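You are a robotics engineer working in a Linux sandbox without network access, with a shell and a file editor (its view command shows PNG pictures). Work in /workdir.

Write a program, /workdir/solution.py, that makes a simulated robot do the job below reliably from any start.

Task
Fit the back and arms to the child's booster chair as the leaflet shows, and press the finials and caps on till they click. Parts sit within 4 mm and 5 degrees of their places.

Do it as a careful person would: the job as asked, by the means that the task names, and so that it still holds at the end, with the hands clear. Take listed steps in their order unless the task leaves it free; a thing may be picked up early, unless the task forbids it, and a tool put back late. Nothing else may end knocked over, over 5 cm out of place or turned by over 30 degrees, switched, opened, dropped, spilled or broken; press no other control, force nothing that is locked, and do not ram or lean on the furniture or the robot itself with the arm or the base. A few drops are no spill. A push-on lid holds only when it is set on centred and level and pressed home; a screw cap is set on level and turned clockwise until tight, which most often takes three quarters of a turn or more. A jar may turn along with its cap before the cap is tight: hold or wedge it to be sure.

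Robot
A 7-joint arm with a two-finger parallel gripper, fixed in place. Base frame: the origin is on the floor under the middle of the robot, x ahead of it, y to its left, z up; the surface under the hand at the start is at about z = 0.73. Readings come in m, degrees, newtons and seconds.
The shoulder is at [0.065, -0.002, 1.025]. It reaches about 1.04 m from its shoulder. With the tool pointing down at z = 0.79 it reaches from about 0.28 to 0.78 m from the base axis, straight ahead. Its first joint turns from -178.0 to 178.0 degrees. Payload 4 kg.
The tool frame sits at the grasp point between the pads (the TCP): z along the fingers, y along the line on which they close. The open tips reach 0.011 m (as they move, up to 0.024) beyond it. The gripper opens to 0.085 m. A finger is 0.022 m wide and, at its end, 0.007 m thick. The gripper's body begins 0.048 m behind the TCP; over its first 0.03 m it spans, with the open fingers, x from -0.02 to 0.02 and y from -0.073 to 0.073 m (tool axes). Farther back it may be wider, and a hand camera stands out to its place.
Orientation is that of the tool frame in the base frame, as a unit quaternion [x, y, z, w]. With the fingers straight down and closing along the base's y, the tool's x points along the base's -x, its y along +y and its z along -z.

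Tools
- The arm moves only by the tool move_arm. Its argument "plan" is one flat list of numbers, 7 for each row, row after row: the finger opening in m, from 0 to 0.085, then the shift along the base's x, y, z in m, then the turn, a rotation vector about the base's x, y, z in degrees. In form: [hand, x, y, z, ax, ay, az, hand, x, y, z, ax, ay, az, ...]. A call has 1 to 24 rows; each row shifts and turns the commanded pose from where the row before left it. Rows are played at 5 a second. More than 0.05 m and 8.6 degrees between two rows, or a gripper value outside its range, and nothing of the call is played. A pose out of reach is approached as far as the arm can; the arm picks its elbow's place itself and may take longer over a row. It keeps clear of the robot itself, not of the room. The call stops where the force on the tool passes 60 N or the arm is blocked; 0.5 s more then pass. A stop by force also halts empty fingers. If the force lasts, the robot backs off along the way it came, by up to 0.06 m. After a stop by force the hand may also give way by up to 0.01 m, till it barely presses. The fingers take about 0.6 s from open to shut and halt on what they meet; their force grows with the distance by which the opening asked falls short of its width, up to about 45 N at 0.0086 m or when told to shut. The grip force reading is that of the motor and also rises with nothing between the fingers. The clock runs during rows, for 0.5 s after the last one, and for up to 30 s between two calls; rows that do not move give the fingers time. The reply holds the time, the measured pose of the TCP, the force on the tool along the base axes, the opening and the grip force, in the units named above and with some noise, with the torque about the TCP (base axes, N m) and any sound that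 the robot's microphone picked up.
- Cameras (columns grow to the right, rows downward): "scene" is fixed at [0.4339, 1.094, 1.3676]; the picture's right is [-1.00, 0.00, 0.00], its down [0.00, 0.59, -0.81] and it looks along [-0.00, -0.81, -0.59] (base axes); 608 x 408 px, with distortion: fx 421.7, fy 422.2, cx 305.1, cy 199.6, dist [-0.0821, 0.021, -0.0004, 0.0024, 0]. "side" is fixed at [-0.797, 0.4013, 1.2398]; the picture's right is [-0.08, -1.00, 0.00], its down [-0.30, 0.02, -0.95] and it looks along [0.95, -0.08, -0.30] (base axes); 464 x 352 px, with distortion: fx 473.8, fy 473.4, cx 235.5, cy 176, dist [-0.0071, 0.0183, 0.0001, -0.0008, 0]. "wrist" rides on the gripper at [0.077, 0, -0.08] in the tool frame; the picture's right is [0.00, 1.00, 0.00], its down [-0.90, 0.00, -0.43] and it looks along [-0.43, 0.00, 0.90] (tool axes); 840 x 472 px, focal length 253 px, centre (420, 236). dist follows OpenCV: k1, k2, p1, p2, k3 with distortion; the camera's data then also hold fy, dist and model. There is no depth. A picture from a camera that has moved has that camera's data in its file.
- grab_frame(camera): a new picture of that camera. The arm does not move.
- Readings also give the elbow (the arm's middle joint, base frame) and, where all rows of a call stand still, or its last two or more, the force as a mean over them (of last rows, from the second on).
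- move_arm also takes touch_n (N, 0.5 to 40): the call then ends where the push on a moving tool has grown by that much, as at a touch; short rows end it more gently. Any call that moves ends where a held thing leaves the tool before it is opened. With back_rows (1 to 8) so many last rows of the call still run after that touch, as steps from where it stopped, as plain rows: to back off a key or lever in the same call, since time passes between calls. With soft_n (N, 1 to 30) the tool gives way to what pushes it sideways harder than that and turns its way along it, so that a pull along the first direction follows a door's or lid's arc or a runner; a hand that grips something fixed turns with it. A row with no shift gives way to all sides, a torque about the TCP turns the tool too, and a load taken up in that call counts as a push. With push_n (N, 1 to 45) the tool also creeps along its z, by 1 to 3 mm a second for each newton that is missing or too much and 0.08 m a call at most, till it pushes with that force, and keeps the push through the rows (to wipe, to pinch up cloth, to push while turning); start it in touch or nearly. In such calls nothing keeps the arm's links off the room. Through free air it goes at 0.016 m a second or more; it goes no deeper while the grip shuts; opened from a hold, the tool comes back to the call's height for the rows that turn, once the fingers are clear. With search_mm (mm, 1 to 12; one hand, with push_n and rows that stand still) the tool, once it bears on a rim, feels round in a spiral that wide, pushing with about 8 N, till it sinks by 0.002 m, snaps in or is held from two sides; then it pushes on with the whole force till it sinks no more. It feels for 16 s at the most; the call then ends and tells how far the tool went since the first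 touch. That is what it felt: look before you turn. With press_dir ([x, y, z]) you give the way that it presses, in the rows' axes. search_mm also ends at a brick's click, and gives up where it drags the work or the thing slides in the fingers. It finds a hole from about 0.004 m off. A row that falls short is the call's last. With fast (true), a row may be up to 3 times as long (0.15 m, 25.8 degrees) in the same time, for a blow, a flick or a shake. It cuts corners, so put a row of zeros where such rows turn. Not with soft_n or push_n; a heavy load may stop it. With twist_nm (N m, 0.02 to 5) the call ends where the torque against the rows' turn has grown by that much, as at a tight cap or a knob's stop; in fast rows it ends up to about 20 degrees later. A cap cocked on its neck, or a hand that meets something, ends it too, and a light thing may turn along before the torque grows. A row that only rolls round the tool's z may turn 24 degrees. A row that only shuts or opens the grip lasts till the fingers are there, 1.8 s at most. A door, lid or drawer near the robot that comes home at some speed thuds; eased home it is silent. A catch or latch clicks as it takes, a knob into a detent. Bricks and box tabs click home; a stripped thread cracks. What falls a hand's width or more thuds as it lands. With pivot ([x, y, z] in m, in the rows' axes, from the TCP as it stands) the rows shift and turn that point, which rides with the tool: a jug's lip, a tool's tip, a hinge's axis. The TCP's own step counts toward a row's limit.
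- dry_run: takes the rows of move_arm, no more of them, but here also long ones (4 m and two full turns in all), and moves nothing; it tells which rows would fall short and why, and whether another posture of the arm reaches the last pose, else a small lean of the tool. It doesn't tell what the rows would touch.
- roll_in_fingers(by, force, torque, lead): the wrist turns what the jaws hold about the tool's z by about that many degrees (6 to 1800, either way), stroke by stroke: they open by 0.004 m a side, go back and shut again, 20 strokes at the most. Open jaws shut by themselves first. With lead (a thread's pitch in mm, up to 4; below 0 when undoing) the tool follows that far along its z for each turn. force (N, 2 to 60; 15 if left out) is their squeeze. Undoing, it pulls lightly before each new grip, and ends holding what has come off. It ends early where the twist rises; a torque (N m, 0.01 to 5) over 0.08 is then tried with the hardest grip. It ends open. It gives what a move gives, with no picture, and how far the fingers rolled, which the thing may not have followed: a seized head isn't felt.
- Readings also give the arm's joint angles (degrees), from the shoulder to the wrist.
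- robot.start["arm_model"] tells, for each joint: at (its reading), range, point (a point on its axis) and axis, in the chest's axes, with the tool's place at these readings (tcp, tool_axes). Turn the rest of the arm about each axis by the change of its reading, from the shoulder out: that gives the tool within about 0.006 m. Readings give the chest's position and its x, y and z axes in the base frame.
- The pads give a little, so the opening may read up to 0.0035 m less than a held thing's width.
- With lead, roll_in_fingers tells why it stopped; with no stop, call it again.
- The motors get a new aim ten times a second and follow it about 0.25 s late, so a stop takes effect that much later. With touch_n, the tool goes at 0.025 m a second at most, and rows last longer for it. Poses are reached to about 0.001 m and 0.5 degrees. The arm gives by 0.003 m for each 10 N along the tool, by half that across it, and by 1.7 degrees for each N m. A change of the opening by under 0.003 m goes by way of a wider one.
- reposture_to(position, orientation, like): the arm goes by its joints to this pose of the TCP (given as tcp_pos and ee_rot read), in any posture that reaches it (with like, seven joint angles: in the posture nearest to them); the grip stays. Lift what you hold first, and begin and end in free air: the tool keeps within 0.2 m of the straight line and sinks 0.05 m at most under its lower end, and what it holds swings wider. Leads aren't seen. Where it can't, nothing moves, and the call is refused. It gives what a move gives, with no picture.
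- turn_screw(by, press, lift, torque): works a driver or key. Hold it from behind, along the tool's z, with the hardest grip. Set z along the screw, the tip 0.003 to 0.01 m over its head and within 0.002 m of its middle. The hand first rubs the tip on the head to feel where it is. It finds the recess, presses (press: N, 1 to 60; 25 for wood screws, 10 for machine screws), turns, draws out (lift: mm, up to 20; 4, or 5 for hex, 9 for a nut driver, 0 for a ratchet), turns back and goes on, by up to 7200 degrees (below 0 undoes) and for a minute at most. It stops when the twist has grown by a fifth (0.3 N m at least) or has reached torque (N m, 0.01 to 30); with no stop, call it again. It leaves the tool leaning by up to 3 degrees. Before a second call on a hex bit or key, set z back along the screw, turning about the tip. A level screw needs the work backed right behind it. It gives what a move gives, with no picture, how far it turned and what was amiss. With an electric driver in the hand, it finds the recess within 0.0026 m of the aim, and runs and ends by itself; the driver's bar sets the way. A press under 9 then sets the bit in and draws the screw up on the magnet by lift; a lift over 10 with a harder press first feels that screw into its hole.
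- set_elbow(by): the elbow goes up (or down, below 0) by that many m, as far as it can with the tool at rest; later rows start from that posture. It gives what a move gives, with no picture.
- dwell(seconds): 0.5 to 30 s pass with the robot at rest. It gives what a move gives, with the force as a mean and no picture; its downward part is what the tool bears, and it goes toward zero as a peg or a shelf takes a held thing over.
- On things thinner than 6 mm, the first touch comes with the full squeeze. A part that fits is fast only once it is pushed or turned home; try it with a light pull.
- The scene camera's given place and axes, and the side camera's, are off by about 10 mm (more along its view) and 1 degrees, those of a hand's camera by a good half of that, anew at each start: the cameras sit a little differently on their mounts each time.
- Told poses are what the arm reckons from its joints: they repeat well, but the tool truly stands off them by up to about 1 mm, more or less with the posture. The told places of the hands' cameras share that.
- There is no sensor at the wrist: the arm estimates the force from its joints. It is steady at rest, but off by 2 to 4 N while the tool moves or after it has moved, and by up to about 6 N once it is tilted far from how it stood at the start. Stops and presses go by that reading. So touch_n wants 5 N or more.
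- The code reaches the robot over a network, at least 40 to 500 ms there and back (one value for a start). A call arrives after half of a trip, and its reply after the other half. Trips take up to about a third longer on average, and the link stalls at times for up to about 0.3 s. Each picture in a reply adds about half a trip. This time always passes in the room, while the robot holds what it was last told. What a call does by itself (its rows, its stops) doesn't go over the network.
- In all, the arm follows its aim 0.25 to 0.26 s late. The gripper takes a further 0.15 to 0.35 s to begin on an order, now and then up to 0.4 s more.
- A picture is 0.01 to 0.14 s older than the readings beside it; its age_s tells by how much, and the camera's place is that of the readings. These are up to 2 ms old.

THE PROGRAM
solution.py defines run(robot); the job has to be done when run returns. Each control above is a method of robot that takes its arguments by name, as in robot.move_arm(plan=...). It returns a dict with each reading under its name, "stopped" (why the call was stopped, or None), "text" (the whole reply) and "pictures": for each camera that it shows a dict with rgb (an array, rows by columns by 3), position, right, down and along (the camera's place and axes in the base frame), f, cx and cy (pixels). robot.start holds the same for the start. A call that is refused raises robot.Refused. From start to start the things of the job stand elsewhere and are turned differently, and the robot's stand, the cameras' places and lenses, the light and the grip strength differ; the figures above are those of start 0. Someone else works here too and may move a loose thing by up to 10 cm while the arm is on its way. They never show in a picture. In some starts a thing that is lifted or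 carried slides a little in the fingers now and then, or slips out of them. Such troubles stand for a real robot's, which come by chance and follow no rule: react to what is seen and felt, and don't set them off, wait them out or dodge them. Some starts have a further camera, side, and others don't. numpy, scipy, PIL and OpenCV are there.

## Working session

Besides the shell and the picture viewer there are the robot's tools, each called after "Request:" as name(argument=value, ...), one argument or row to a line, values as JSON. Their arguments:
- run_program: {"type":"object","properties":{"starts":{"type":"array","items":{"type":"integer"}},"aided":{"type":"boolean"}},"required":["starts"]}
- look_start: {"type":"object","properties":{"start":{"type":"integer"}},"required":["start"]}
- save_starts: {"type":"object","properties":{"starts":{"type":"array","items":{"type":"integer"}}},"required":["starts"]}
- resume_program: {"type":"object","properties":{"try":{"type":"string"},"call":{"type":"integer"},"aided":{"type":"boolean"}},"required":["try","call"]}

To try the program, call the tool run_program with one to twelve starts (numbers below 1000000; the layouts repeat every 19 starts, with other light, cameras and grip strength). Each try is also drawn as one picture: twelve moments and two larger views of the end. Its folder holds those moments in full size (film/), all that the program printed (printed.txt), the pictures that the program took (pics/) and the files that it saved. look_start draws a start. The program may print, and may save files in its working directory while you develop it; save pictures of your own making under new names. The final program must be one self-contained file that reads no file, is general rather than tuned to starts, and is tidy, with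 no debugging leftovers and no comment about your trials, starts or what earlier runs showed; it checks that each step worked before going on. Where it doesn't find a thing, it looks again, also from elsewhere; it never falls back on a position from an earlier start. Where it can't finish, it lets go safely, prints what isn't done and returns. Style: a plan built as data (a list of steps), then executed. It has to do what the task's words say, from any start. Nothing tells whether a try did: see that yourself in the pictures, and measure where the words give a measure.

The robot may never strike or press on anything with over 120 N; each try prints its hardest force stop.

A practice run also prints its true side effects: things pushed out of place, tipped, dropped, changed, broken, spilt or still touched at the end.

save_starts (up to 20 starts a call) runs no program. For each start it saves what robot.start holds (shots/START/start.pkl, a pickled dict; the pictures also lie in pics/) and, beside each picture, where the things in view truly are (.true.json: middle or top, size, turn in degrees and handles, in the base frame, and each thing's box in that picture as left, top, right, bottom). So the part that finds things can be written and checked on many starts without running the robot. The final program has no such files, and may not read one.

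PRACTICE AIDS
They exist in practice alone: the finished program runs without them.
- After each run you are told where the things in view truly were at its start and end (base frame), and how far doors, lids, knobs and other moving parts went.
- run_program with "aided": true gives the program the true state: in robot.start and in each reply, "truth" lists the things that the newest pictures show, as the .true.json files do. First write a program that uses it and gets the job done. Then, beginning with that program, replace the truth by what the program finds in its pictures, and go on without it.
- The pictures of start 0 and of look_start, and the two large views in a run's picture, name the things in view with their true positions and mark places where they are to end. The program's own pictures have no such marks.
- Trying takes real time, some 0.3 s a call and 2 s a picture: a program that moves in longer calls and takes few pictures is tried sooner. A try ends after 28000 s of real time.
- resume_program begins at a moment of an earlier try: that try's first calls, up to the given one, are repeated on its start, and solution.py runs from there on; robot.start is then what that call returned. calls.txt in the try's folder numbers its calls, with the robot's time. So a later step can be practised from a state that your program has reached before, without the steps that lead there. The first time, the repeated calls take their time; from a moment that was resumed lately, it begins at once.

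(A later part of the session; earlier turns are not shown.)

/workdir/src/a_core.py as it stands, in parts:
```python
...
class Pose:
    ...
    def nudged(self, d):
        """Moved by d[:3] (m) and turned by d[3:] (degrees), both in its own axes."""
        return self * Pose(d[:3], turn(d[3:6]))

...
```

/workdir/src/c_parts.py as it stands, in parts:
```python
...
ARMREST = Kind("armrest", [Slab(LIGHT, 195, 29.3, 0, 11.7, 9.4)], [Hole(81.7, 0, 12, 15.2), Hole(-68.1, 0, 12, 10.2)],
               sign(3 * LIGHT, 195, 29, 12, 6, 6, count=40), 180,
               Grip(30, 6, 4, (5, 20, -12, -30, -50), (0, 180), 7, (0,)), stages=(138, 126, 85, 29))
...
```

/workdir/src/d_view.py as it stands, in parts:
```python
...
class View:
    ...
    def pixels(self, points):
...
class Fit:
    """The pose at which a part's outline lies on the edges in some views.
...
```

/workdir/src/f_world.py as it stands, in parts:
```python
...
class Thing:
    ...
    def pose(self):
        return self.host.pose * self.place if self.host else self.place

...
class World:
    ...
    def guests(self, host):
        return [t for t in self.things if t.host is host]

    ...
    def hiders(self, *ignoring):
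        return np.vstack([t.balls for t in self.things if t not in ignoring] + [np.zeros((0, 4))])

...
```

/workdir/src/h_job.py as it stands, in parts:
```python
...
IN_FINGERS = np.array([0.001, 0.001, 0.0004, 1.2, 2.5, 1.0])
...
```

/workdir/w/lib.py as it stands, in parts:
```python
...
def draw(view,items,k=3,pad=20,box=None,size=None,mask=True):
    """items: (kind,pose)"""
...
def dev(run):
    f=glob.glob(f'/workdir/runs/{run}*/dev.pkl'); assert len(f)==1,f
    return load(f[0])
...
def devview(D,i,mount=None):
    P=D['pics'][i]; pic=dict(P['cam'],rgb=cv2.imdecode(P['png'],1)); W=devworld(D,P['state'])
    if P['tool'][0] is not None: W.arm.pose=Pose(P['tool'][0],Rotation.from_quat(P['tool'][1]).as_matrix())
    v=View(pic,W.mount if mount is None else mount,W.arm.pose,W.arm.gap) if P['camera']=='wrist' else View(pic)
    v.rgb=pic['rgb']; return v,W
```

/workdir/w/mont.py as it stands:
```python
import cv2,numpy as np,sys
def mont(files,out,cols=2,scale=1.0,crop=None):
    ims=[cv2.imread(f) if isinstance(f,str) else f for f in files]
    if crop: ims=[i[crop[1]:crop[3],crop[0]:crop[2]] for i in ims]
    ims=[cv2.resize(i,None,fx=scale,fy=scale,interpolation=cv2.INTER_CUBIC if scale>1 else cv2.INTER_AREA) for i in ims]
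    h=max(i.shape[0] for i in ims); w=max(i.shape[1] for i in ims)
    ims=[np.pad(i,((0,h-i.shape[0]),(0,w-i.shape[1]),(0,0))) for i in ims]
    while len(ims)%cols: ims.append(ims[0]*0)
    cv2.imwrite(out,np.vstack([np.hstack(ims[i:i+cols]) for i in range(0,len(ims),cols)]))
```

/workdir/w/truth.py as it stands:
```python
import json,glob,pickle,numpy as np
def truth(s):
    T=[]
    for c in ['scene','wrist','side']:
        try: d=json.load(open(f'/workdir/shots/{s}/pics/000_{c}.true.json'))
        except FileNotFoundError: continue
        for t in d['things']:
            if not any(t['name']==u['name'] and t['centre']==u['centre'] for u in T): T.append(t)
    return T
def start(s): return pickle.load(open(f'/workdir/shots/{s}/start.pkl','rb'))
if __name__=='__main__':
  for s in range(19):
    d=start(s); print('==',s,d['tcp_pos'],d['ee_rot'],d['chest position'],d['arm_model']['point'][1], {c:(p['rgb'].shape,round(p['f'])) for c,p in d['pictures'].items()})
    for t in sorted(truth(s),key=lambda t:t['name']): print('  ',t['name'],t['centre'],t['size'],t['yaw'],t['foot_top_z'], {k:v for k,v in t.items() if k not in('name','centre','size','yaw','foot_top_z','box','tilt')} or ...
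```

```bash
cd /workdir; cat > w/t.py <<'E'
from lib import *
D=dev('017_start9')
for i in (6,7,8,9,10,12,13,14,18):
    P=D['pics'][i]; v,W=devview(D,i)
    print(i, 'tool',np.round(W.arm.pose.p,4), 'seat est', np.round(W.seat.pose.p,4))
    for t in P['truth']:
        if 'post' in t['name'] and 'back' in t['name'] or 'seat' in t['name']: print('   ',{k:v for k,v in t.items() if k!='box'})
E
cd w; python3 t.py | cut -c1-260 | head -50
```

```text
6 tool [0.6273 0.2671 0.9869] seat est [0.4148 0.3974 0.776 ]
    {'name': 'booster chair seat', 'centre': [0.415, 0.397, 0.759], 'size': [0.26, 0.23, 0.058], 'yaw': -43.0, 'tilt': 0, 'foot_top_z': [0.73, 0.788]}
    {'name': 'chair back post', 'centre': [0.627, 0.268, 0.844], 'size': [0.023, 0.023, 0.217], 'yaw': -45.0, 'tilt': 0, 'foot_top_z': [0.735, 0.952]}
    {'name': 'chair back post', 'centre': [0.594, 0.302, 0.844], 'size': [0.023, 0.023, 0.217], 'yaw': -45.0, 'tilt': 0, 'foot_top_z': [0.735, 0.952]}
7 tool [0.4    0.5383 0.9741] seat est [0.4148 0.3974 0.776 ]
    {'name': 'booster chair seat', 'centre': [0.415, 0.397, 0.759], 'size': [0.26, 0.23, 0.058], 'yaw': -43.0, 'tilt': 0, 'foot_top_z': [0.73, 0.788]}
    {'name': 'chair back post', 'centre': [0.399, 0.539, 0.904], 'size': [0.023, 0.023, 0.217], 'yaw': 6.0, 'tilt': 0, 'foot_top_z': [0.796, 1.013]}
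    {'name': 'chair back post', 'centre': [0.594, 0.302, 0.844], 'size': [0.023, 0.023, 0.217], 'yaw': -45.0, 'tilt': 0, 'foot_top_z': [0.735, 0.952]}
8 tool [0.3991 0.5366 0.9574] seat est [0.4145 0.3975 0.776 ]
    {'name': 'booster chair seat', 'centre': [0.415, 0.397, 0.759], 'size': [0.26, 0.23, 0.058], 'yaw': -43.0, 'tilt': 0, 'foot_top_z': [0.73, 0.788]}
    {'name': 'chair back post', 'centre': [0.401, 0.538, 0.888], 'size': [0.023, 0.023, 0.217], 'yaw': 6.0, 'tilt': 2, 'foot_top_z': [0.779, 0.997]}
    {'name': 'chair back post', 'centre': [0.594, 0.302, 0.844], 'size': [0.023, 0.023, 0.217], 'yaw': -45.0, 'tilt': 0, 'foot_top_z': [0.735, 0.952]}
9 tool [0.3991 0.5374 0.9577] seat est [0.4147 0.3975 0.776 ]
    {'name': 'booster chair seat', 'centre': [0.415, 0.397, 0.759], 'size': [0.26, 0.23, 0.058], 'yaw': -43.0, 'tilt': 0, 'foot_top_z': [0.73, 0.788]}
    {'name': 'chair back post', 'centre': [0.401, 0.538, 0.888], 'size': [0.023, 0.023, 0.217], 'yaw': 6.0, 'tilt': 1, 'foot_top_z': [0.78, 0.997]}
    {'name': 'chair back post', 'centre': [0.594, 0.302, 0.844], 'size': [0.023, 0.023, 0.217], 'yaw': -45.0, 'tilt': 0, 'foot_top_z': [0.735, 0.952]}
10 tool [0.3971 0.5369 0.9941] seat est [0.4147 0.3975 0.776 ]
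    {'name': 'booster chair seat', 'centre': [0.415, 0.397, 0.759], 'size': [0.26, 0.23, 0.058], 'yaw': -43.0, 'tilt': 0, 'foot_top_z': [0.73, 0.788]}
    {'name': 'chair back post', 'centre': [0.399, 0.538, 0.864], 'size': [0.023, 0.023, 0.217], 'yaw': 6.0, 'tilt': 0, 'foot_top_z': [0.755, 0.972]}
    {'name': 'chair back post', 'centre': [0.594, 0.302, 0.844], 'size': [0.023, 0.023, 0.217], 'yaw': -45.0, 'tilt': 0, 'foot_top_z': [0.735, 0.952]}
12 tool [0.5568 0.3905 0.9752] seat est [0.4149 0.3972 0.776 ]
    {'name': 'booster chair seat', 'centre': [0.415, 0.397, 0.759], 'size': [0.26, 0.23, 0.058], 'yaw': -43.0, 'tilt': 0, 'foot_top_z': [0.73, 0.788]}
    {'name': 'chair back post', 'centre': [0.399, 0.538, 0.864], 'size': [0.023, 0.023, 0.217], 'yaw': 6.0, 'tilt': 0, 'foot_top_z': [0.755, 0.972]}
    {'name': 'chair back post', 'centre': [0.558, 0.391, 0.905], 'size': [0.023, 0.023, 0.217], 'yaw': -43.0, 'tilt': 0, 'foot_top_z': [0.797, 1.013]}
13 tool [0.5541 0.3877 0.9579] seat est [0.4148 0.3972 0.776 ]
    {'name': 'booster chair seat', 'centre': [0.415, 0.397, 0.759], 'size': [0.26, 0.23, 0.058], 'yaw': -43.0, 'tilt': 0, 'foot_top_z': [0.73, 0.788]}
    {'name': 'chair back post', 'centre': [0.399, 0.538, 0.864], 'size': [0.023, 0.023, 0.217], 'yaw': 6.0, 'tilt': 0, 'foot_top_z': [0.755, 0.972]}
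    {'name': 'chair back post', 'centre': [0.557, 0.39, 0.888], 'size': [0.023, 0.023, 0.217], 'yaw': -43.0, 'tilt': 2, 'foot_top_z': [0.78, 0.997]}
14 tool [0.5556 0.3885 0.958 ] seat est [0.4148 0.3972 0.776 ]
    {'name': 'booster chair seat', 'centre': [0.415, 0.397, 0.759], 'size': [0.26, 0.23, 0.058], 'yaw': -43.0, 'tilt': 0, 'foot_top_z': [0.73, 0.788]}
    {'name': 'chair back post', 'centre': [0.399, 0.538, 0.864], 'size': [0.023, 0.023, 0.217], 'yaw': 6.0, 'tilt': 0, 'foot_top_z': [0.755, 0.972]}
    {'name': 'chair back post', 'centre': [0.558, 0.391, 0.888], 'size': [0.023, 0.023, 0.217], 'yaw': -44.0, 'tilt': 1, 'foot_top_z': [0.78, 0.997]}
18 tool [0.5534 0.3875 0.9572] seat est [0.4148 0.3971 0.776 ]
    {'name': 'booster chair seat', 'centre': [0.415, 0.397, 0.759], 'size': [0.26, 0.23, 0.058], 'yaw': -43.0, 'tilt': 0, 'foot_top_z': [0.73, 0.788]}
    {'name': 'chair back post', 'centre': [0.399, 0.538, 0.864], 'size': [0.023, 0.023, 0.217], 'yaw': 6.0, 'tilt': 0, 'foot_top_z': [0.755, 0.972]}
    {'name': 'chair back post', 'centre': [0.557, 0.39, 0.888], 'size': [0.023, 0.023, 0.217], 'yaw': -44.0, 'tilt': 1, 'foot_top_z': [0.779, 0.997]}
```

```bash
cd /workdir; for r in 015_start14 015_start9 016_start14 016_start2 016_start4 016_start9 017_start11 017_start14 017_start2 017_start9; do echo $r; grep -A3 "== lower" runs/$r/dev.txt | grep -E "held" | cut -c12-170; done
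```

```text
015_start14
     fit back post held sup 0.47 n 79 [-0.2 -0.8 -1.3  0.1  0.6 -0. ] lean 0.6
015_start9
     fit back post held sup 0.37 n 101 [ 3.   0.2  3.2  0.5 -1.7 -0. ] lean 2.0
     fit back post held sup 0.28 n 96 [ 1.5 -0.4 -2.8 -0.1  0.2 -0. ] lean 0.0
     fit arm post held sup 0.81 n 61 [ 2.5  0.1 -0.5  0.1 -0.6 -0. ] lean 1.0
     fit arm post held sup 0.57 n 58 [ 1.5  0.  -0.9  0.2  0.  -0. ] lean 0.2
     fit armrest held sup 0.71 n 129 [ 2.1  1.  -0.8 -0.1 -0.4  0.2] lean 0.4
     fit armrest held sup 0.55 n 137 [ 1.6  0.6 -0.6  0.6  0.6  0.3] lean 1.0
016_start14
     fit back post held sup 0.44 n 83 [ 2.1 -0.7  0.3 -0.3  0.8 -0. ] lean 1.0
     fit back post held sup 0.43 n 68 [-9.4  1.9  0.8  1.   4.5  0. ] lean 4.6
     fit arm post held sup 0.69 n 65 [ 2.2  0.  -0.  -0.1 -0.4  0. ] lean 0.3
     fit arm post held sup 0.48 n 66 [ 2.7  0.8  0.   0.4 -1.4  0. ] lean 1.2
     fit armrest held sup 0.57 n 86 [-4.8 -0.2  5.3 -0.4 -5.3  0. ] lean 5.2
     fit armrest held sup 0.65 n 84 [ 2.2  1.2  1.   0.  -1.8  0.6] lean 1.4
016_start2
     fit back post held sup 0.47 n 62 [2.4 0.7 0.4 0.6 0.3 0. ] lean 0.8
     fit back post held sup 0.37 n 97 [ 1.1  0.1 -0.1  0.8  0.3 -0. ] lean 0.8
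     fit arm post held sup 0.71 n 54 [-1.   0.6 -0.   0.3  1.  -0. ] lean 1.1
     fit arm post held sup 0.67 n 61 [ 2.2 -0.1 -0.1  0.3 -0.4  0. ] lean 0.2
     fit armrest held sup 0.61 n 95 [ 0.5 -0.6  0.2  0.1  0.3  0. ] lean 0.3
     fit armrest held sup 0.61 n 116 [-0.1  1.2  0.3  0.3 -0.1  0.3] lean 0.3
016_start4
     fit back post held sup 0.63 n 100 [ 1.6  1.1 -0.3  1.   0.   0. ] lean 1.0
     fit back post held sup 0.74 n 76 [1.3 0.5 0.4 0.7 1.2 0. ] lean 1.2
     fit arm post held sup 0.75 n 62 [ 2.8 -0.1 -0.1  0.5  0.  -0. ] lean 0.4
     fit arm post held sup 0.68 n 61 [ 3.6 -0.3 -0.1  0.6 -0.7  0. ] lean 0.7
     fit armrest held sup 0.55 n 131 [-0.7 -0.  -2.1 -0.2  3.5 -0.2] lean 3.8
016_start9
     fit back post held sup 0.48 n 106 [ 1.4  0.2 -0.2  0.8  0.2  0. ] lean 0.8
     fit back post held sup 0.29 n 92 [ 0.8  0.3 -0.1  0.3  0.4 -0. ] lean 0.5
     fit arm post held sup 0.80 n 57 [ 1.1  0.1 -0.  -0.1 -0.1 -0. ] lean 0.4
     fit arm post held sup 0.41 n 57 [ 5.2  0.2  0.2  0.1 -2.7 -0. ] lean 2.4
017_start11
     held back post sup 0.61 ends 0.48 n 123 pads [ 0.6 -1.2  0. ] origin [0.4 0.2 0. ] [-0.5 -0.1  0. ] lean 0.7 z 0.8144
     held back post sup 0.70 ends 0.55 n 126 pads [-0.8 -0.3 -0.1] origin [ 2.5 -0.5 -0.1] [0.1 1.3 0. ] lean 0.8 z 0.8152
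     held arm post sup 0.79 ends 0.70 n 74 pads [ 1.5 -1.2  0.2] origin [ 3.3 -0.8  0.2] [-0.3  1.2  0. ] lean 1.4 z 0.8158
     held arm post sup 0.83 ends 0.46 n 76 pads [ 0.8 -0.   0. ] origin [ 2.4 -0.5 -0. ] [ 0.3  1.  -0. ] lean 0.9 z 0.8156
017_start14
     held back post sup 0.73 ends 0.86 n 98 pads [ 0.1 -0.3  0.2] origin [1.2 0.2 0.4] [-0.2  0.5 -0. ] lean 0.3 z 0.8147
     held back post sup 0.86 ends 0.91 n 96 pads [-3.8 -0.6  1.9] origin [-0.3  0.4  2.5] [-0.4  1.4 -0. ] lean 1.3 z 0.8129
     held arm post sup 0.74 ends 0.50 n 69 pads [-0.7 -0.4 -0.1] origin [ 1.8 -0.2 -0.1] [-0.1  1.6  0. ] lean 1.3 z 0.8153
     held arm post sup 0.78 ends 0.82 n 73 pads [ 0.5 -1.   0.1] origin [ 3.2 -0.4  0.1] [-0.4  1.7  0. ] lean 1.2 z 0.8157
     held armrest sup 0.88 ends 0.89 n 87 pads [ 0.1 -0.4 -0.2] origin [-0.1 -0.4  0.8] [-0.2 -1.1 -0.1] lean 1.2 z 0.9895
     held armrest sup 0.76 ends 0.67 n 89 pads [-0.3 -1.1  1.4] origin [ 0.1 -1.9 -2.6] [-0.2  4.4 -0.9] lean 3.9 z 0.9912
017_start2
     held back post sup 0.61 ends 0.71 n 88 pads [-0.3 -0.1 -0. ] origin [-1.2 -0.8 -0.2] [ 0.3 -0.4  0. ] lean 0.4 z 0.8150
     held back post sup 0.51 ends 0.38 n 107 pads [0.8 0.1 0.2] origin [-5.6 -1.2  0.1] [ 0.5 -2.5  0. ] lean 2.4 z 0.8153
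     held arm post sup 0.72 ends 0.53 n 69 pads [1.3 0.2 0.1] origin [2.1 0.3 0.1] [-0.1  0.5  0. ] lean 0.4 z 0.8157
     held arm post sup 0.77 ends 0.57 n 68 pads [ 0.1 -1.7  0. ] origin [ 2.7 -1.6  0. ] [-0.1  1.6  0. ] lean 1.2 z 0.8163
     held armrest sup 0.76 ends 0.81 n 95 pads [-0.   0.2  0.1] origin [0.  0.2 0.1] [0.  0.2 0.2] lean 0.4 z 0.9894
     held armrest sup 0.73 ends 0.70 n 114 pads [ 2.9 -0.5  0.6] origin [ 2.5 -1.1  1. ] [ 0.3 -0.6 -0.5] lean 1.2 z 0.9874
     held spindle sup 0.54 ends 0.73 n 79 pads [0.8 0.3 0.1] origin [ 3.3 -0.2  0.1] [ 0.2  1.1 -0. ] lean 0.5 z 0.8166
017_start9
     held back post sup 0.60 ends 0.51 n 114 pads [ 1.1 -0.4  0.2] origin [-4.5 -2.8  0.1] [ 0.9 -2.2 -0. ] lean 2.4 z 0.8151
     held back post sup 0.58 ends 0.43 n 114 pads [ 2.6 -1.   0.5] origin [-3.6 -0.4  0.4] [-0.2 -2.4 -0. ] lean 2.8 z 0.8159
```

```bash
cd /workdir; cat > w/t.py <<'E'
from lib import *
D=dev('017_start9')
ims=[]
for i in (7,12):
    v,W=devview(D,i); h=W.held
    pads=W.arm.pose.nudged([0,0,0.014,0,0,0])
    fit=Fit(h.kind,h.pose,[v],IN_FINGERS,0.005,W.hiders(h),0.778,frame=pads,shade=0.5)
    box=(380,150,460,400)
    ims+= [cv2.resize(v.rgb[150:400,380:460,::-1],None,fx=3.5,fy=3.5,interpolation=cv2.INTER_CUBIC),draw(v,[(h.kind,h.pose)],k=3.5,box=box),draw(v,[(h.kind,fit.pose)],k=3.5,box=box)]
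cv2.imwrite('/workdir/w/o.png',np.hstack(ims))
E
cd w; python3 t.py
```

```text
(no output)
```

View /workdir/w/o.png

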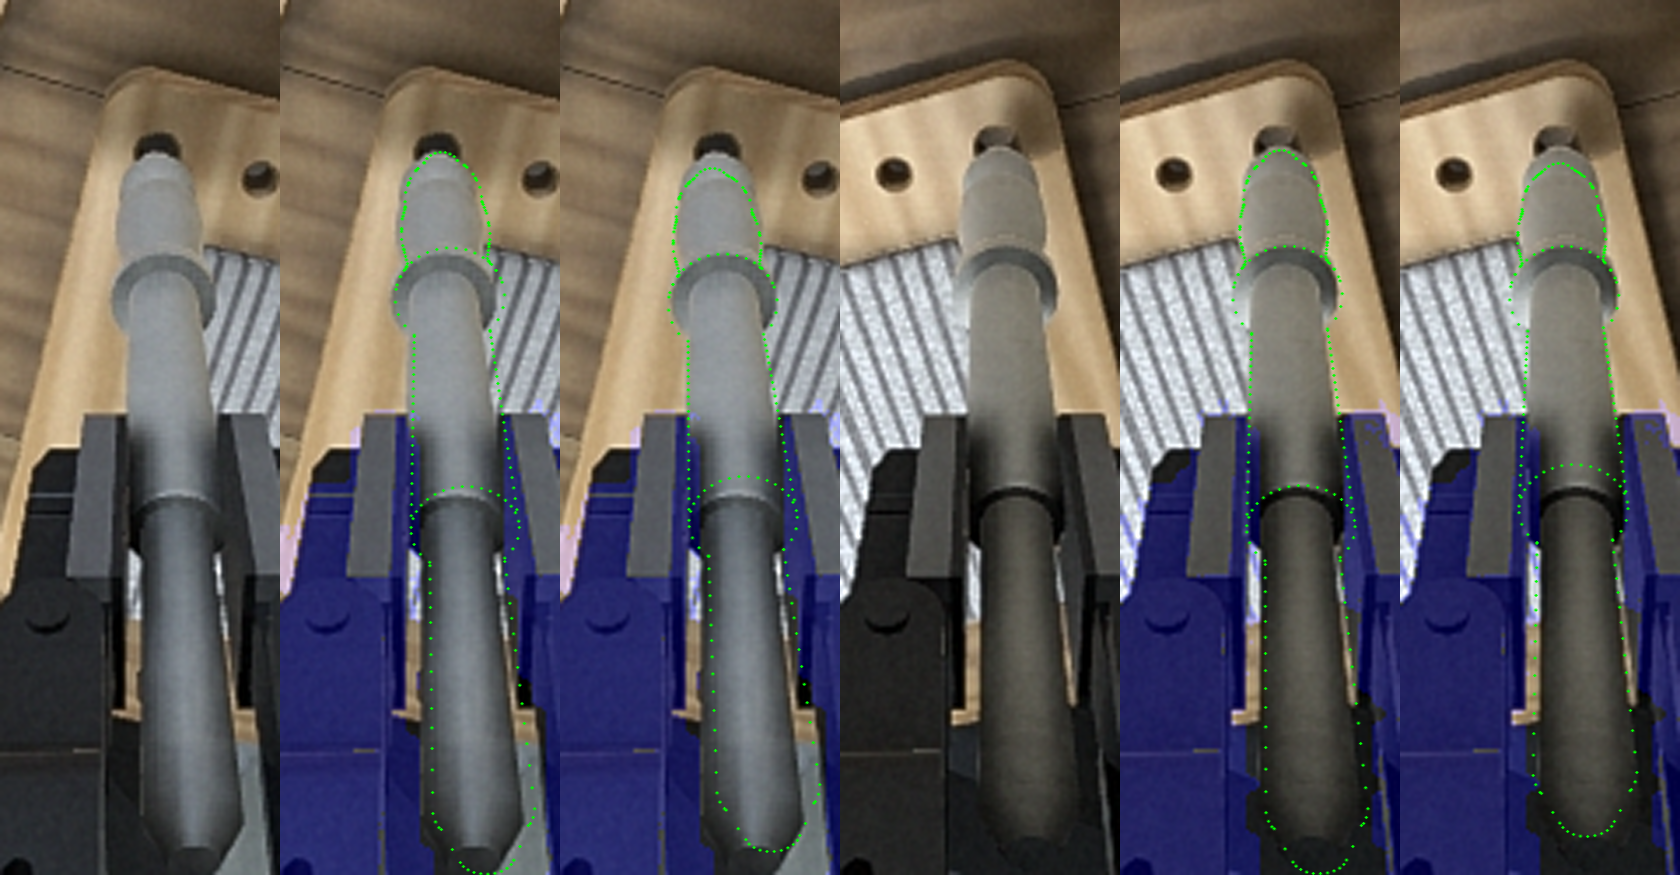

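```bash
cd /workdir; cat > w/t.py <<'E'
from lib import *
ims=[]
for run,i in (('017_start9',7),('017_start9',12),('017_start14',7),('017_start2',7),('017_start11',7)):
    D=dev(run); v,W=devview(D,i); h=W.held
    c=v.pixels(h.pose([0,0,0.03])).astype(int)
    box=(c[0]-20,c[1]-25,c[0]+20,c[1]+35)
    ims.append(np.vstack([cv2.resize(v.rgb[box[1]:box[3],box[0]:box[2],::-1],None,fx=8,fy=8,interpolation=cv2.INTER_CUBIC),draw(v,[(h.kind,h.pose)],k=8,box=box)]))
cv2.imwrite('/workdir/w/o.png',np.hstack(ims))
E
cd w; python3 t.py; cat shapefit.py | head -60
```

```text
from lib import *
from scipy.spatial import cKDTree
from scipy.optimize import least_squares
def outline(view,kind,pose):
    P,n,t=kind.edges(pose.local(view.pose.p)); W=pose(P); N=unit((n@pose.R.T@view.pose.R)[:,:2])
    return view.pixels(W),N
def refine(make,x0,cases,reach=0.003,prior=2.0,floor=0):
    """cases: (view,pose,hidden)"""
    kind=make(x0); obs=[]
    for v,pose,hid in cases:
        P,push,off,clear,span=v.match(kind,pose,reach,hid,floor)
        k=clear>0.5
        if k.sum()<3: continue
        a=unit((push@v.pose.R)[:,:2]); obs.append((v,pose,(v.pixels(P)+a*off[:,None])[k],a[k]))
    def res(x):
        kd=make(x); R=[]
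        for v,pose,px,a in obs:
            p,n=outline(v,kd,pose); i=cKDTree(np.c_[p,6*n]).query(np.c_[px,6*a])[1]
            R.append(((px-p[i])*n[i]).sum(1))
        return np.r_[np.concatenate(R),(x-x0)/prior]
    def jac(x): return np.column_stack([np.clip((res(x+0.15*e)-res(x-0.15*e))/0.3,-6,6) for e in np.eye(len(x))])
    x=np.array(x0,float)
    for it in range(2):
        r=res(x); J=jac(x); d=np.zeros(len(x))
        for _ in range(8):
            w=1/(1+((r+J@d)/0.8)**2); w[-len(x):]=1
            d=-np.linalg.solve(J.T@(J*w[:,None]),J.T@(w*r))
        x=x+d
    return x,np.median(abs(res(x)))
```

View /workdir/w/o.png

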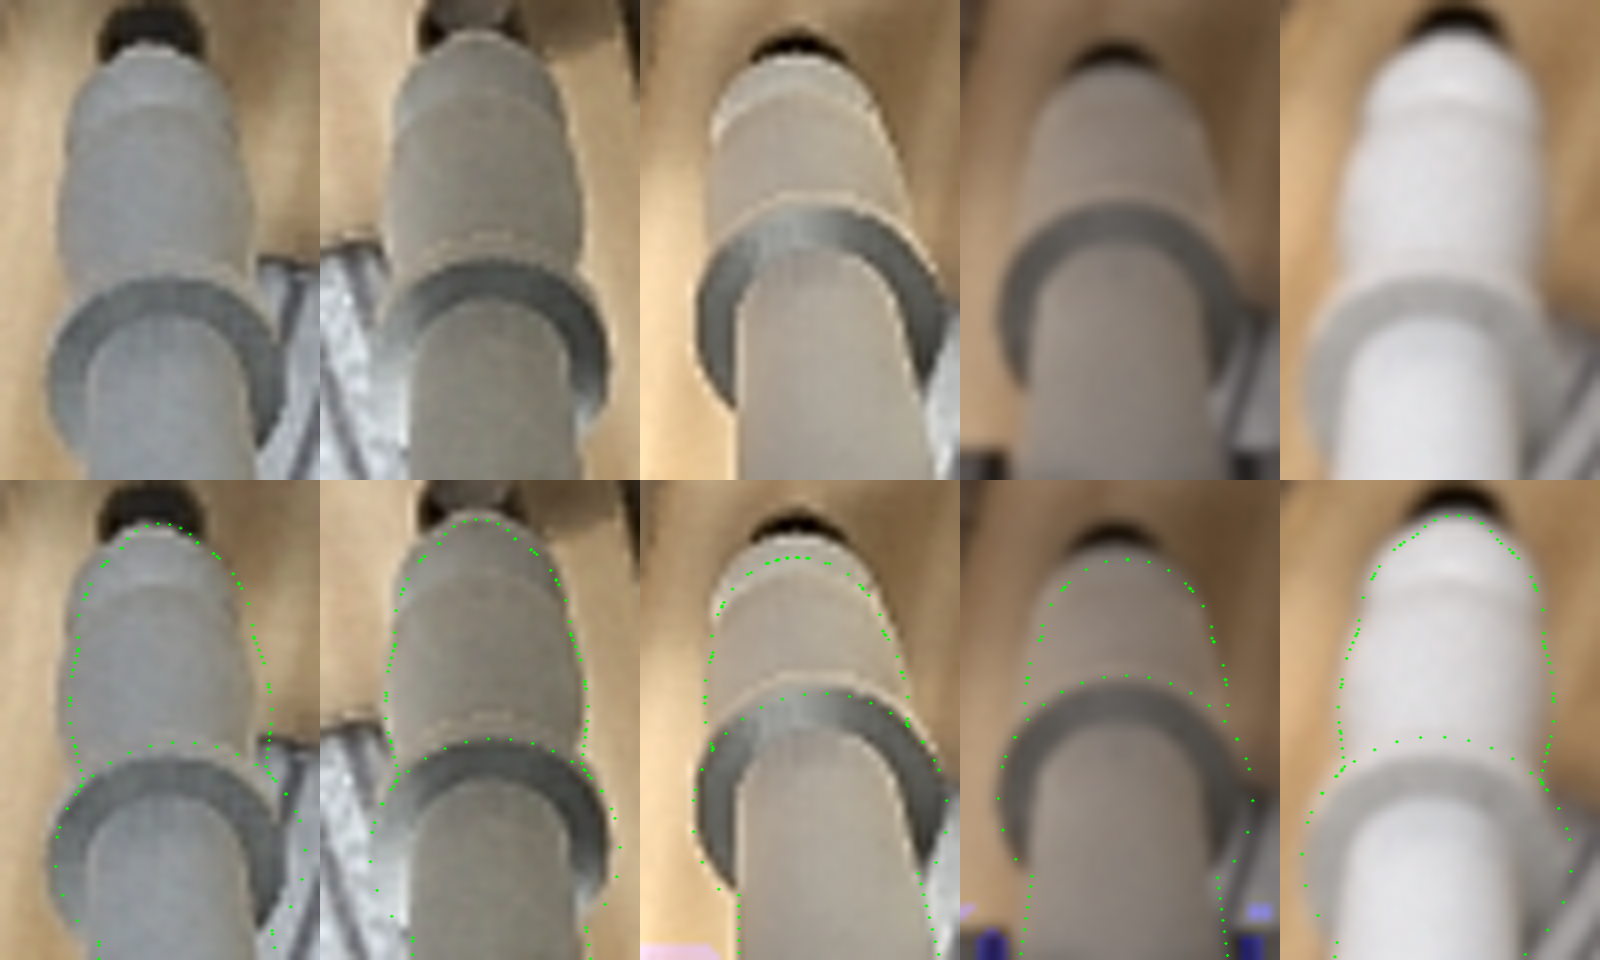

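```bash
cd /workdir; tail -n +1 runs/017_start14/dev.txt | awk '/== fit \(state/{n++} n>=5' | grep -v -E "PIC|fit seat" | cut -c2-175 | head -70
```

```text
 71 141.8] == fit (state 25) armrest -108 10.2 75 90
 71 141.8] == take (state 26) cost 4.4 armrest
 72 148.6]   move 24  [0.6095 0.8573] [ 68 117  -1   0] F [-2.3, -1.1, -0.2] T [0.03, -0.45, -0.05] gap 48.3
 73 150.6]   move 5  [0.6522 0.7946] [ 69 155   0   0] F [-2.5, -1.7, -2.4] T [0.27, -0.4, -0.05] gap 48.3
 74 150.6]     fit armrest  sup 0.93 n 117 [ 0.2 -1.4  0.   0.   0.  -0.2] lean 0.0
 75 153.8]   move 9 {'touch_n': 8.0} [0.6529 0.7548] [ 69 155   0   0] F [-0.9, 0.1, -1.5] T [-0.04, -0.03, -0.11] gap 48.3
 76 155.7]   move 1  [0.653  0.7551] [ 69 155   0   0] F [-0.9, -0.1, -1.3] T [-0.09, -0.05, -0.19] gap 29.9
 77 157.1]   move 3  [0.6532 0.795 ] [ 69 155   0   0] F [-0.8, -1.7, -2.8] T [0.14, 0.0, -0.11] gap 29.9
 78 159.2]   set_ 0 {'by': 0.15} [0.6527 0.7945] [ 69 155   0   0] F [-1.7, -1.4, -2.2] T [0.15, -0.18, -0.14] gap 29.9 out of reach, approached as far as the arm can: row 1
 79 165.2]   move 24  [0.5081 1.0153] [ 65 -16   0   0] F [-2.9, -1.5, -1.6] T [0.14, -0.17, -0.2] gap 29.9
 80 166.3]   move 1  [0.5079 1.0153] [ 63 -17   0   0] F [-2.8, -1.3, -1.5] T [0.17, -0.43, -0.05] gap 29.9
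 80 166.3] == lower (state 27) 
 81 166.3]     held armrest sup 0.88 ends 0.89 n 87 pads [ 0.1 -0.4 -0.2] origin [-0.1 -0.4  0.8] [-0.2 -1.1 -0.1] lean 1.2 z 0.9895
 82 168.8]   move 6 {'touch_n': 8.0} [0.508 1.003] [ 62 -16   1   0] F [-2.3, -1.0, -2.2] T [0.07, -0.35, -0.15] gap 29.9
 83 168.8]     held armrest sup 0.90 ends 0.91 n 85 pads [-0.5 -0.5 -0.3] origin [-0.5 -0.5 -0.4] [-0.1  0.1 -0. ] lean 0.1 z 0.9785
 84 172.7]   move 13 {'touch_n': 8.0} [0.5086 0.9615] [ 62 -16   1  -1] F [-1.2, 0.3, -0.6] T [0.02, -0.18, 0.02] gap 29.9
 85 172.7]     held armrest sup 0.94 ends 0.90 n 86 pads [ 0.3  0.2 -0.1] origin [ 0.3  0.3 -0.1] [-0.1  0.   0.1] lean 0.2 z 0.9372
 86 177.2]   move 16 {'touch_n': 8.0} [0.5077 0.9056] [ 62 -16   1  -1] F [-1.2, -1.2, -1.0] T [0.05, -0.12, 0.08] gap 29.9
 87 177.2]     held armrest sup 0.85 ends 0.77 n 87 pads [ 0.1 -0.4  0.1] origin [-0.  -0.5  0.6] [ 0.  -0.7 -0.1] lean 0.6 z 0.8807
 88 180.7]   move 11 {'touch_n': 8.0} [0.5083 0.8769] [ 62 -17   2   0] F [-1.8, -2.0, 5.3] T [-0.02, -0.21, -0.13] gap 29.9
 88 180.7] == press (state 28) armrest
 89 182.9]   move 10 {'touch_n': 15.0} [0.5085 0.8755] [ 62 -17   2   0] F [-2.1, -1.3, -1.9] T [0.27, -0.37, -0.06] gap 29.9 stopped in row 7: TOUCH; the commanded pose now 
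 89 182.9] == let_go (state 29) seat
 90 184.4]   move 1  [0.5074 0.8751] [ 62 -17   2  -1] F [-2.0, -1.4, -2.5] T [0.19, -0.3, -0.04] gap 48.1
 91 185.6]   move 2  [0.5076 0.905 ] [ 62 -17   2  -1] F [-1.7, -0.7, -2.5] T [0.06, -0.28, -0.11] gap 48.1
 91 185.6] == verify (state 30) armrest 
 92 185.6]     fit armrest  sup 0.73 n 107 [ 4.2 -0.3  3.3 -0.   1.5  0. ] lean 1.1
 92 185.6] == fit (state 31) armrest 108 10.2 75 90
 92 185.6] == take (state 32) cost 12.2 armrest
 93 190.6]   move 16  [0.7664 0.7993] [  64 -106  -10   -7] F [-1.5, -1.5, -1.4] T [0.26, -0.32, -0.09] gap 48.1
 94 190.6]     fit armrest  sup 0.93 n 108 [0.3 1.1 0.  0.  0.  0. ] lean 0.0
 95 193.9]   move 9 {'touch_n': 8.0} [0.7679 0.759 ] [  64 -106  -10   -7] F [-2.7, -0.4, -0.4] T [0.0, -0.31, -0.15] gap 48.1
 96 195.8]   move 1  [0.768  0.7593] [  64 -106  -10   -7] F [-3.6, 0.2, 1.0] T [0.03, -0.47, -0.2] gap 30.4
 97 197.3]   move 3  [0.7674 0.7984] [  64 -106  -10   -7] F [-3.4, -0.2, -1.8] T [0.04, -0.39, -0.16] gap 30.4
 98 201.8]   move 17  [0.4942 1.0184] [ 38   8 -10   0] F [-1.1, -1.9, -1.3] T [0.07, -0.17, 0.04] gap 30.4
 98 201.8] == lower (state 33) 
 99 201.8]     held armrest sup 0.76 ends 0.67 n 89 pads [-0.3 -1.1  1.4] origin [ 0.1 -1.9 -2.6] [-0.2  4.4 -0.9] lean 3.9 z 0.9912
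100 204.7]   move 8 {'touch_n': 8.0} [0.4964 1.0063] [ 38   7 -15   0] F [-0.2, -0.2, -0.5] T [-0.04, 0.05, -0.11] gap 30.4
101 204.7]     held armrest sup 0.70 ends 0.62 n 87 pads [-1.  -0.  -0.3] origin [-0.9 -0.3 -1.9] [-0.2  1.8 -0.3] lean 1.3 z 0.9776
102 208.6]   move 13 {'touch_n': 8.0} [0.4978 0.9662] [ 37   7 -16   0] F [-1.7, 0.0, 0.0] T [-0.07, -0.16, -0.08] gap 30.4
103 208.6]     held armrest sup 0.69 ends 0.65 n 91 pads [ 0.1 -0.1 -0.1] origin [ 0.2 -0.5 -3. ] [-0.3  3.4 -0.6] lean 3.1 z 0.9392
104 213.7]   move 17 {'touch_n': 8.0} [0.4963 0.913 ] [ 37   7 -20   0] F [-3.3, -1.4, 2.7] T [-0.04, 0.25, 0.08] gap 29.9 stopped in row 17: TOUCH; the commanded pose now li
105 215.4]   move 1  [0.4987 0.9166] [ 37   6 -20   0] F [-1.2, -1.1, -3.1] T [-0.14, 0.2, -0.2] gap 29.9
106 215.4]     held armrest sup 0.32 ends 0.37 n 88 pads [-0. -0.  0.] origin [0. 0. 0.] [0. 0. 0.] lean 0.6 z 0.8868
107 221.7]   move 24 {'touch_n': 8.0} [0.5033 0.9306] [ 37   6 -19   0] F [-0.5, -1.3, 0.5] T [0.24, -0.09, -0.17] gap 29.9 stopped in row 24: TOUCH; the commanded pose now l
108 223.5]   move 1  [0.5019 0.9336] [ 37   6 -20   0] F [-0.1, -1.5, -1.8] T [0.19, 0.17, -0.11] gap 29.9
109 223.5]     held armrest sup 0.28 ends 0.31 n 88 pads [-0. -0.  0.] origin [0. 0. 0.] [0. 0. 0.] lean 0.3 z 0.9040
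110 228.9]   move 23 {'touch_n': 8.0} [0.5003 0.9301] [ 37   6 -18   0] F [-0.5, -0.8, 0.6] T [0.16, -0.02, -0.01] gap 29.9 stopped in row 21: TOUCH; the commanded pose now l
111 229.8]   move 1  [0.4999 0.9345] [ 37   6 -19   0] F [0.1, -0.6, -1.7] T [0.0, 0.05, -0.17] gap 29.9
112 229.8]     held armrest sup 0.27 ends 0.28 n 83 pads [ 0. -0. -0.] origin [0. 0. 0.] [0. 0. 0.] lean 1.1 z 0.9059
113 235.2]   move 23 {'touch_n': 8.0} [0.5004 0.9318] [ 37   6 -19   0] F [-0.9, -0.5, -0.2] T [0.08, -0.14, 0.04] gap 29.9 stopped in row 21: TOUCH; the commanded pose now l
114 236.2]   move 1  [0.4999 0.9347] [ 37   6 -20   0] F [-0.2, -0.3, -2.3] T [-0.16, 0.09, -0.06] gap 29.9
115 236.2]     held armrest sup 0.28 ends 0.29 n 87 pads [-0. -0.  0.] origin [0. 0. 0.] [0. 0. 0.] lean 0.2 z 0.9051
116 241.4]   move 23 {'touch_n': 8.0} [0.5003 0.9335] [ 38   7 -20   0] F [-0.4, -1.1, 1.1] T [0.29, 0.07, -0.05] gap 29.9 stopped in row 20: TOUCH; the commanded pose now li
117 242.3]   move 1  [0.5004 0.936 ] [ 38   6 -21   0] F [-0.2, -1.0, -1.8] T [-0.04, 0.16, -0.03] gap 29.9
118 242.3]     held armrest sup 0.27 ends 0.28 n 84 pads [ 0. -0. -0.] origin [0. 0. 0.] [0. 0. 0.] lean 1.1 z 0.9058
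119 247.6]   move 23 {'touch_n': 8.0} [0.5012 0.9318] [ 37   7 -19   0] F [-1.4, -1.3, 0.4] T [0.26, -0.12, 0.06] gap 29.9 stopped in row 20: TOUCH; the commanded pose now li
119 247.6] !!  lower the armrest does not go into its place
119 247.6] !!  fit the armrest does not go into its place
119 247.6] Traceback (most recent call last):
 File "solution.py", line 1289, in dev_run
   PLAN[Dev.step][0].__get__(job) and getattr(job, PLAN[Dev.step][0].__name__)(*PLAN[Dev.step][1:])
                                      ~~~~~~~~~~~~~~~~~~~~~~~~~~~~~~~~~~~~~~~~^^^^^^^^^^^^^^^^^^^^^
 File "solution.py", line 1272, in g
   try: return f(self, *a, **k)
               ~^^^^^^^^^^^^^^^
 File "solution.py", line 1159, in fit
   self.lower(seat.pose.inverse() * choice.target)
   ~~~~~~~~~~^^^^^^^^^^^^^^^^^^^^^^^^^^^^^^^^^^^^^
 File "solution.py", line 1272, in g
```

```bash
cd /workdir; for r in 017_start2 017_start11; do grep -B9 -m1 "!!" runs/$r/dev.txt | cut -c2-330; tail -3 runs/$r/calls.txt | cut -c1-300; done; ls runs/017_start2
```

```text
145 265.3] == take (state 44) cost 0.2 spindle
146 269.4]   move 10  [0.5562 0.9519] [ 37 -21   0   0] F [-1.6, -1.9, 1.2] T [0.11, -0.07, -0.18] gap 27.5
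147 269.4] PIC 46 wrist
147 269.4]     fit_rack 0.7240320396837093
147 269.4]     fit spindle  sup 0.72 n 86 [-0.  -0.  -0.1  0.1  0.2 -0. ] lean 0.2
148 272.8]   move 10 {'touch_n': 8.0} [0.5572 0.9033] [ 37 -21   0   0] F [-0.2, -0.5, 0.9] T [0.04, -0.04, 0.02] gap 27.5
149 274.4]   move 1  [0.5572 0.9036] [ 37 -21   0   0] F [-0.4, -0.9, 1.1] T [0.11, -0.06, 0.01] gap 9.2
150 275.8]   move 3  [0.5566 0.9441] [ 37 -21   0   0] F [0.1, -1.2, 0.1] T [0.15, 0.09, -0.18] gap 9.2
151 279.5]   move 18  [0.5162 1.0596] [57  9 -1  0] F [0.1, 0.1, -2.9] T [0.01, 0.06, -0.13] gap 0.0 heard: thud, thud stopped in row 14: the held thing left the tool; the commanded pose is now the measured one
151 279.5] !!  fit the part slipped out of the fingers
149 274.4 s move_arm
150 275.8 s move_arm
151 279.5 s move_arm
 83 137.7] == fit (state 25) armrest -108 10.2 75 90
 83 137.7] == take (state 26) cost 0.9 armrest
 84 142.6]   move 14  [0.7186 0.7974] [ 79 -31  10   0] F [-0.3, -0.8, -0.7] T [-0.05, -0.06, -0.11] gap 48.5
 85 142.6] PIC 26 wrist
 85 142.6]     fit armrest  sup 0.91 n 156 [0.1 0.4 0.  0.  0.  0.1] lean 0.0
 86 145.2]   move 9 {'touch_n': 8.0} [0.7186 0.7564] [ 79 -31  10   0] F [-0.6, -0.4, 0.3] T [-0.09, -0.04, -0.01] gap 48.5
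 87 147.8]   move 1  [0.7188 0.7569] [ 79 -31  10   0] F [0.0, -2.7, 0.3] T [0.35, 0.12, -0.05] gap 29.9
 88 149.1]   move 3  [0.7183 0.7961] [ 79 -31  10   0] F [-1.2, -1.2, 0.1] T [-0.01, -0.24, -0.18] gap 0.0
 89 150.3]   move 9  [0.7194 0.7976] [ 79 -31  10   0] F [1.4, -1.1, -1.4] T [-0.01, 0.17, -0.24] gap 0.0 stopped in row 1: the held thing left the tool; the commanded pose is now the measured one
 89 150.3] !!  fit the part slipped out of the fingers
87 147.8 s move_arm
88 149.1 s move_arm
89 150.3 s move_arm
calls.txt
dev.pkl
dev.txt
film
film.png
pics
printed.txt
solution.py
```

```bash
cd /workdir; cat > w/t.py <<'E'
from lib import *
D=dev('017_start14')
idx=[i for i,P in enumerate(D['pics']) if any(t[0]=='armrest' and t[3]=='arm' for t in P['state']['things'])]
print(idx)
ims=[]
for i in idx[4:8]:
    v,W=devview(D,i); h=W.held
    ims.append(draw(v,[(h.kind,h.pose)]+[(t.kind,t.pose) for t in W.guests(W.seat) if t.kind is not ARMREST],k=1.6,box=(290,0,550,472),mask=False))
    print(i,[(t['name'][6:],t['centre'],t['tilt'],t['yaw']) for t in D['pics'][i]['truth'] if 'arm' in t['name'] or 'back p' in t['name']][1:])
cv2.imwrite('/workdir/w/o.png',np.hstack(ims))
E
cd w; python3 t.py
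```

```text
[23, 24, 25, 26, 29, 30, 31, 32, 33, 34, 35, 36]
29 [('back post', [0.388, 0.545, 0.864], 0, 1.0), ('arm post', [0.283, 0.437, 0.815], 0, -15.0), ('arm post', [0.438, 0.287, 0.815], 0, -60.0), ('armrest', [0.331, 0.486, 0.857], 0, -44.0), ('armrest', [0.485, 0.336, 0.995], 7, -44.0), ('rmrest cap', [0.485, 0.075, 0.738], 0, -179.0)]
30 [('back post', [0.388, 0.545, 0.864], 0, 1.0), ('arm post', [0.283, 0.437, 0.815], 0, -15.0), ('arm post', [0.438, 0.287, 0.815], 0, -60.0), ('armrest', [0.331, 0.486, 0.857], 0, -44.0), ('armrest', [0.486, 0.335, 0.979], 8, -44.0), ('rmrest cap', [0.485, 0.075, 0.738], 0, -179.0)]
31 [('back post', [0.388, 0.545, 0.864], 0, 1.0), ('arm post', [0.283, 0.437, 0.815], 0, -15.0), ('arm post', [0.438, 0.287, 0.815], 0, -60.0), ('armrest', [0.331, 0.486, 0.857], 0, -44.0), ('armrest', [0.487, 0.335, 0.939], 7, -45.0), ('rmrest cap', [0.485, 0.075, 0.738], 0, -179.0)]
32 [('back post', [0.388, 0.545, 0.864], 0, 1.0), ('arm post', [0.283, 0.437, 0.815], 0, -15.0), ('arm post', [0.438, 0.287, 0.815], 0, -60.0), ('armrest', [0.331, 0.486, 0.857], 0, -44.0), ('armrest', [0.487, 0.334, 0.903], 12, -46.0), ('rmrest cap', [0.485, 0.075, 0.738], 0, -179.0)]
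```

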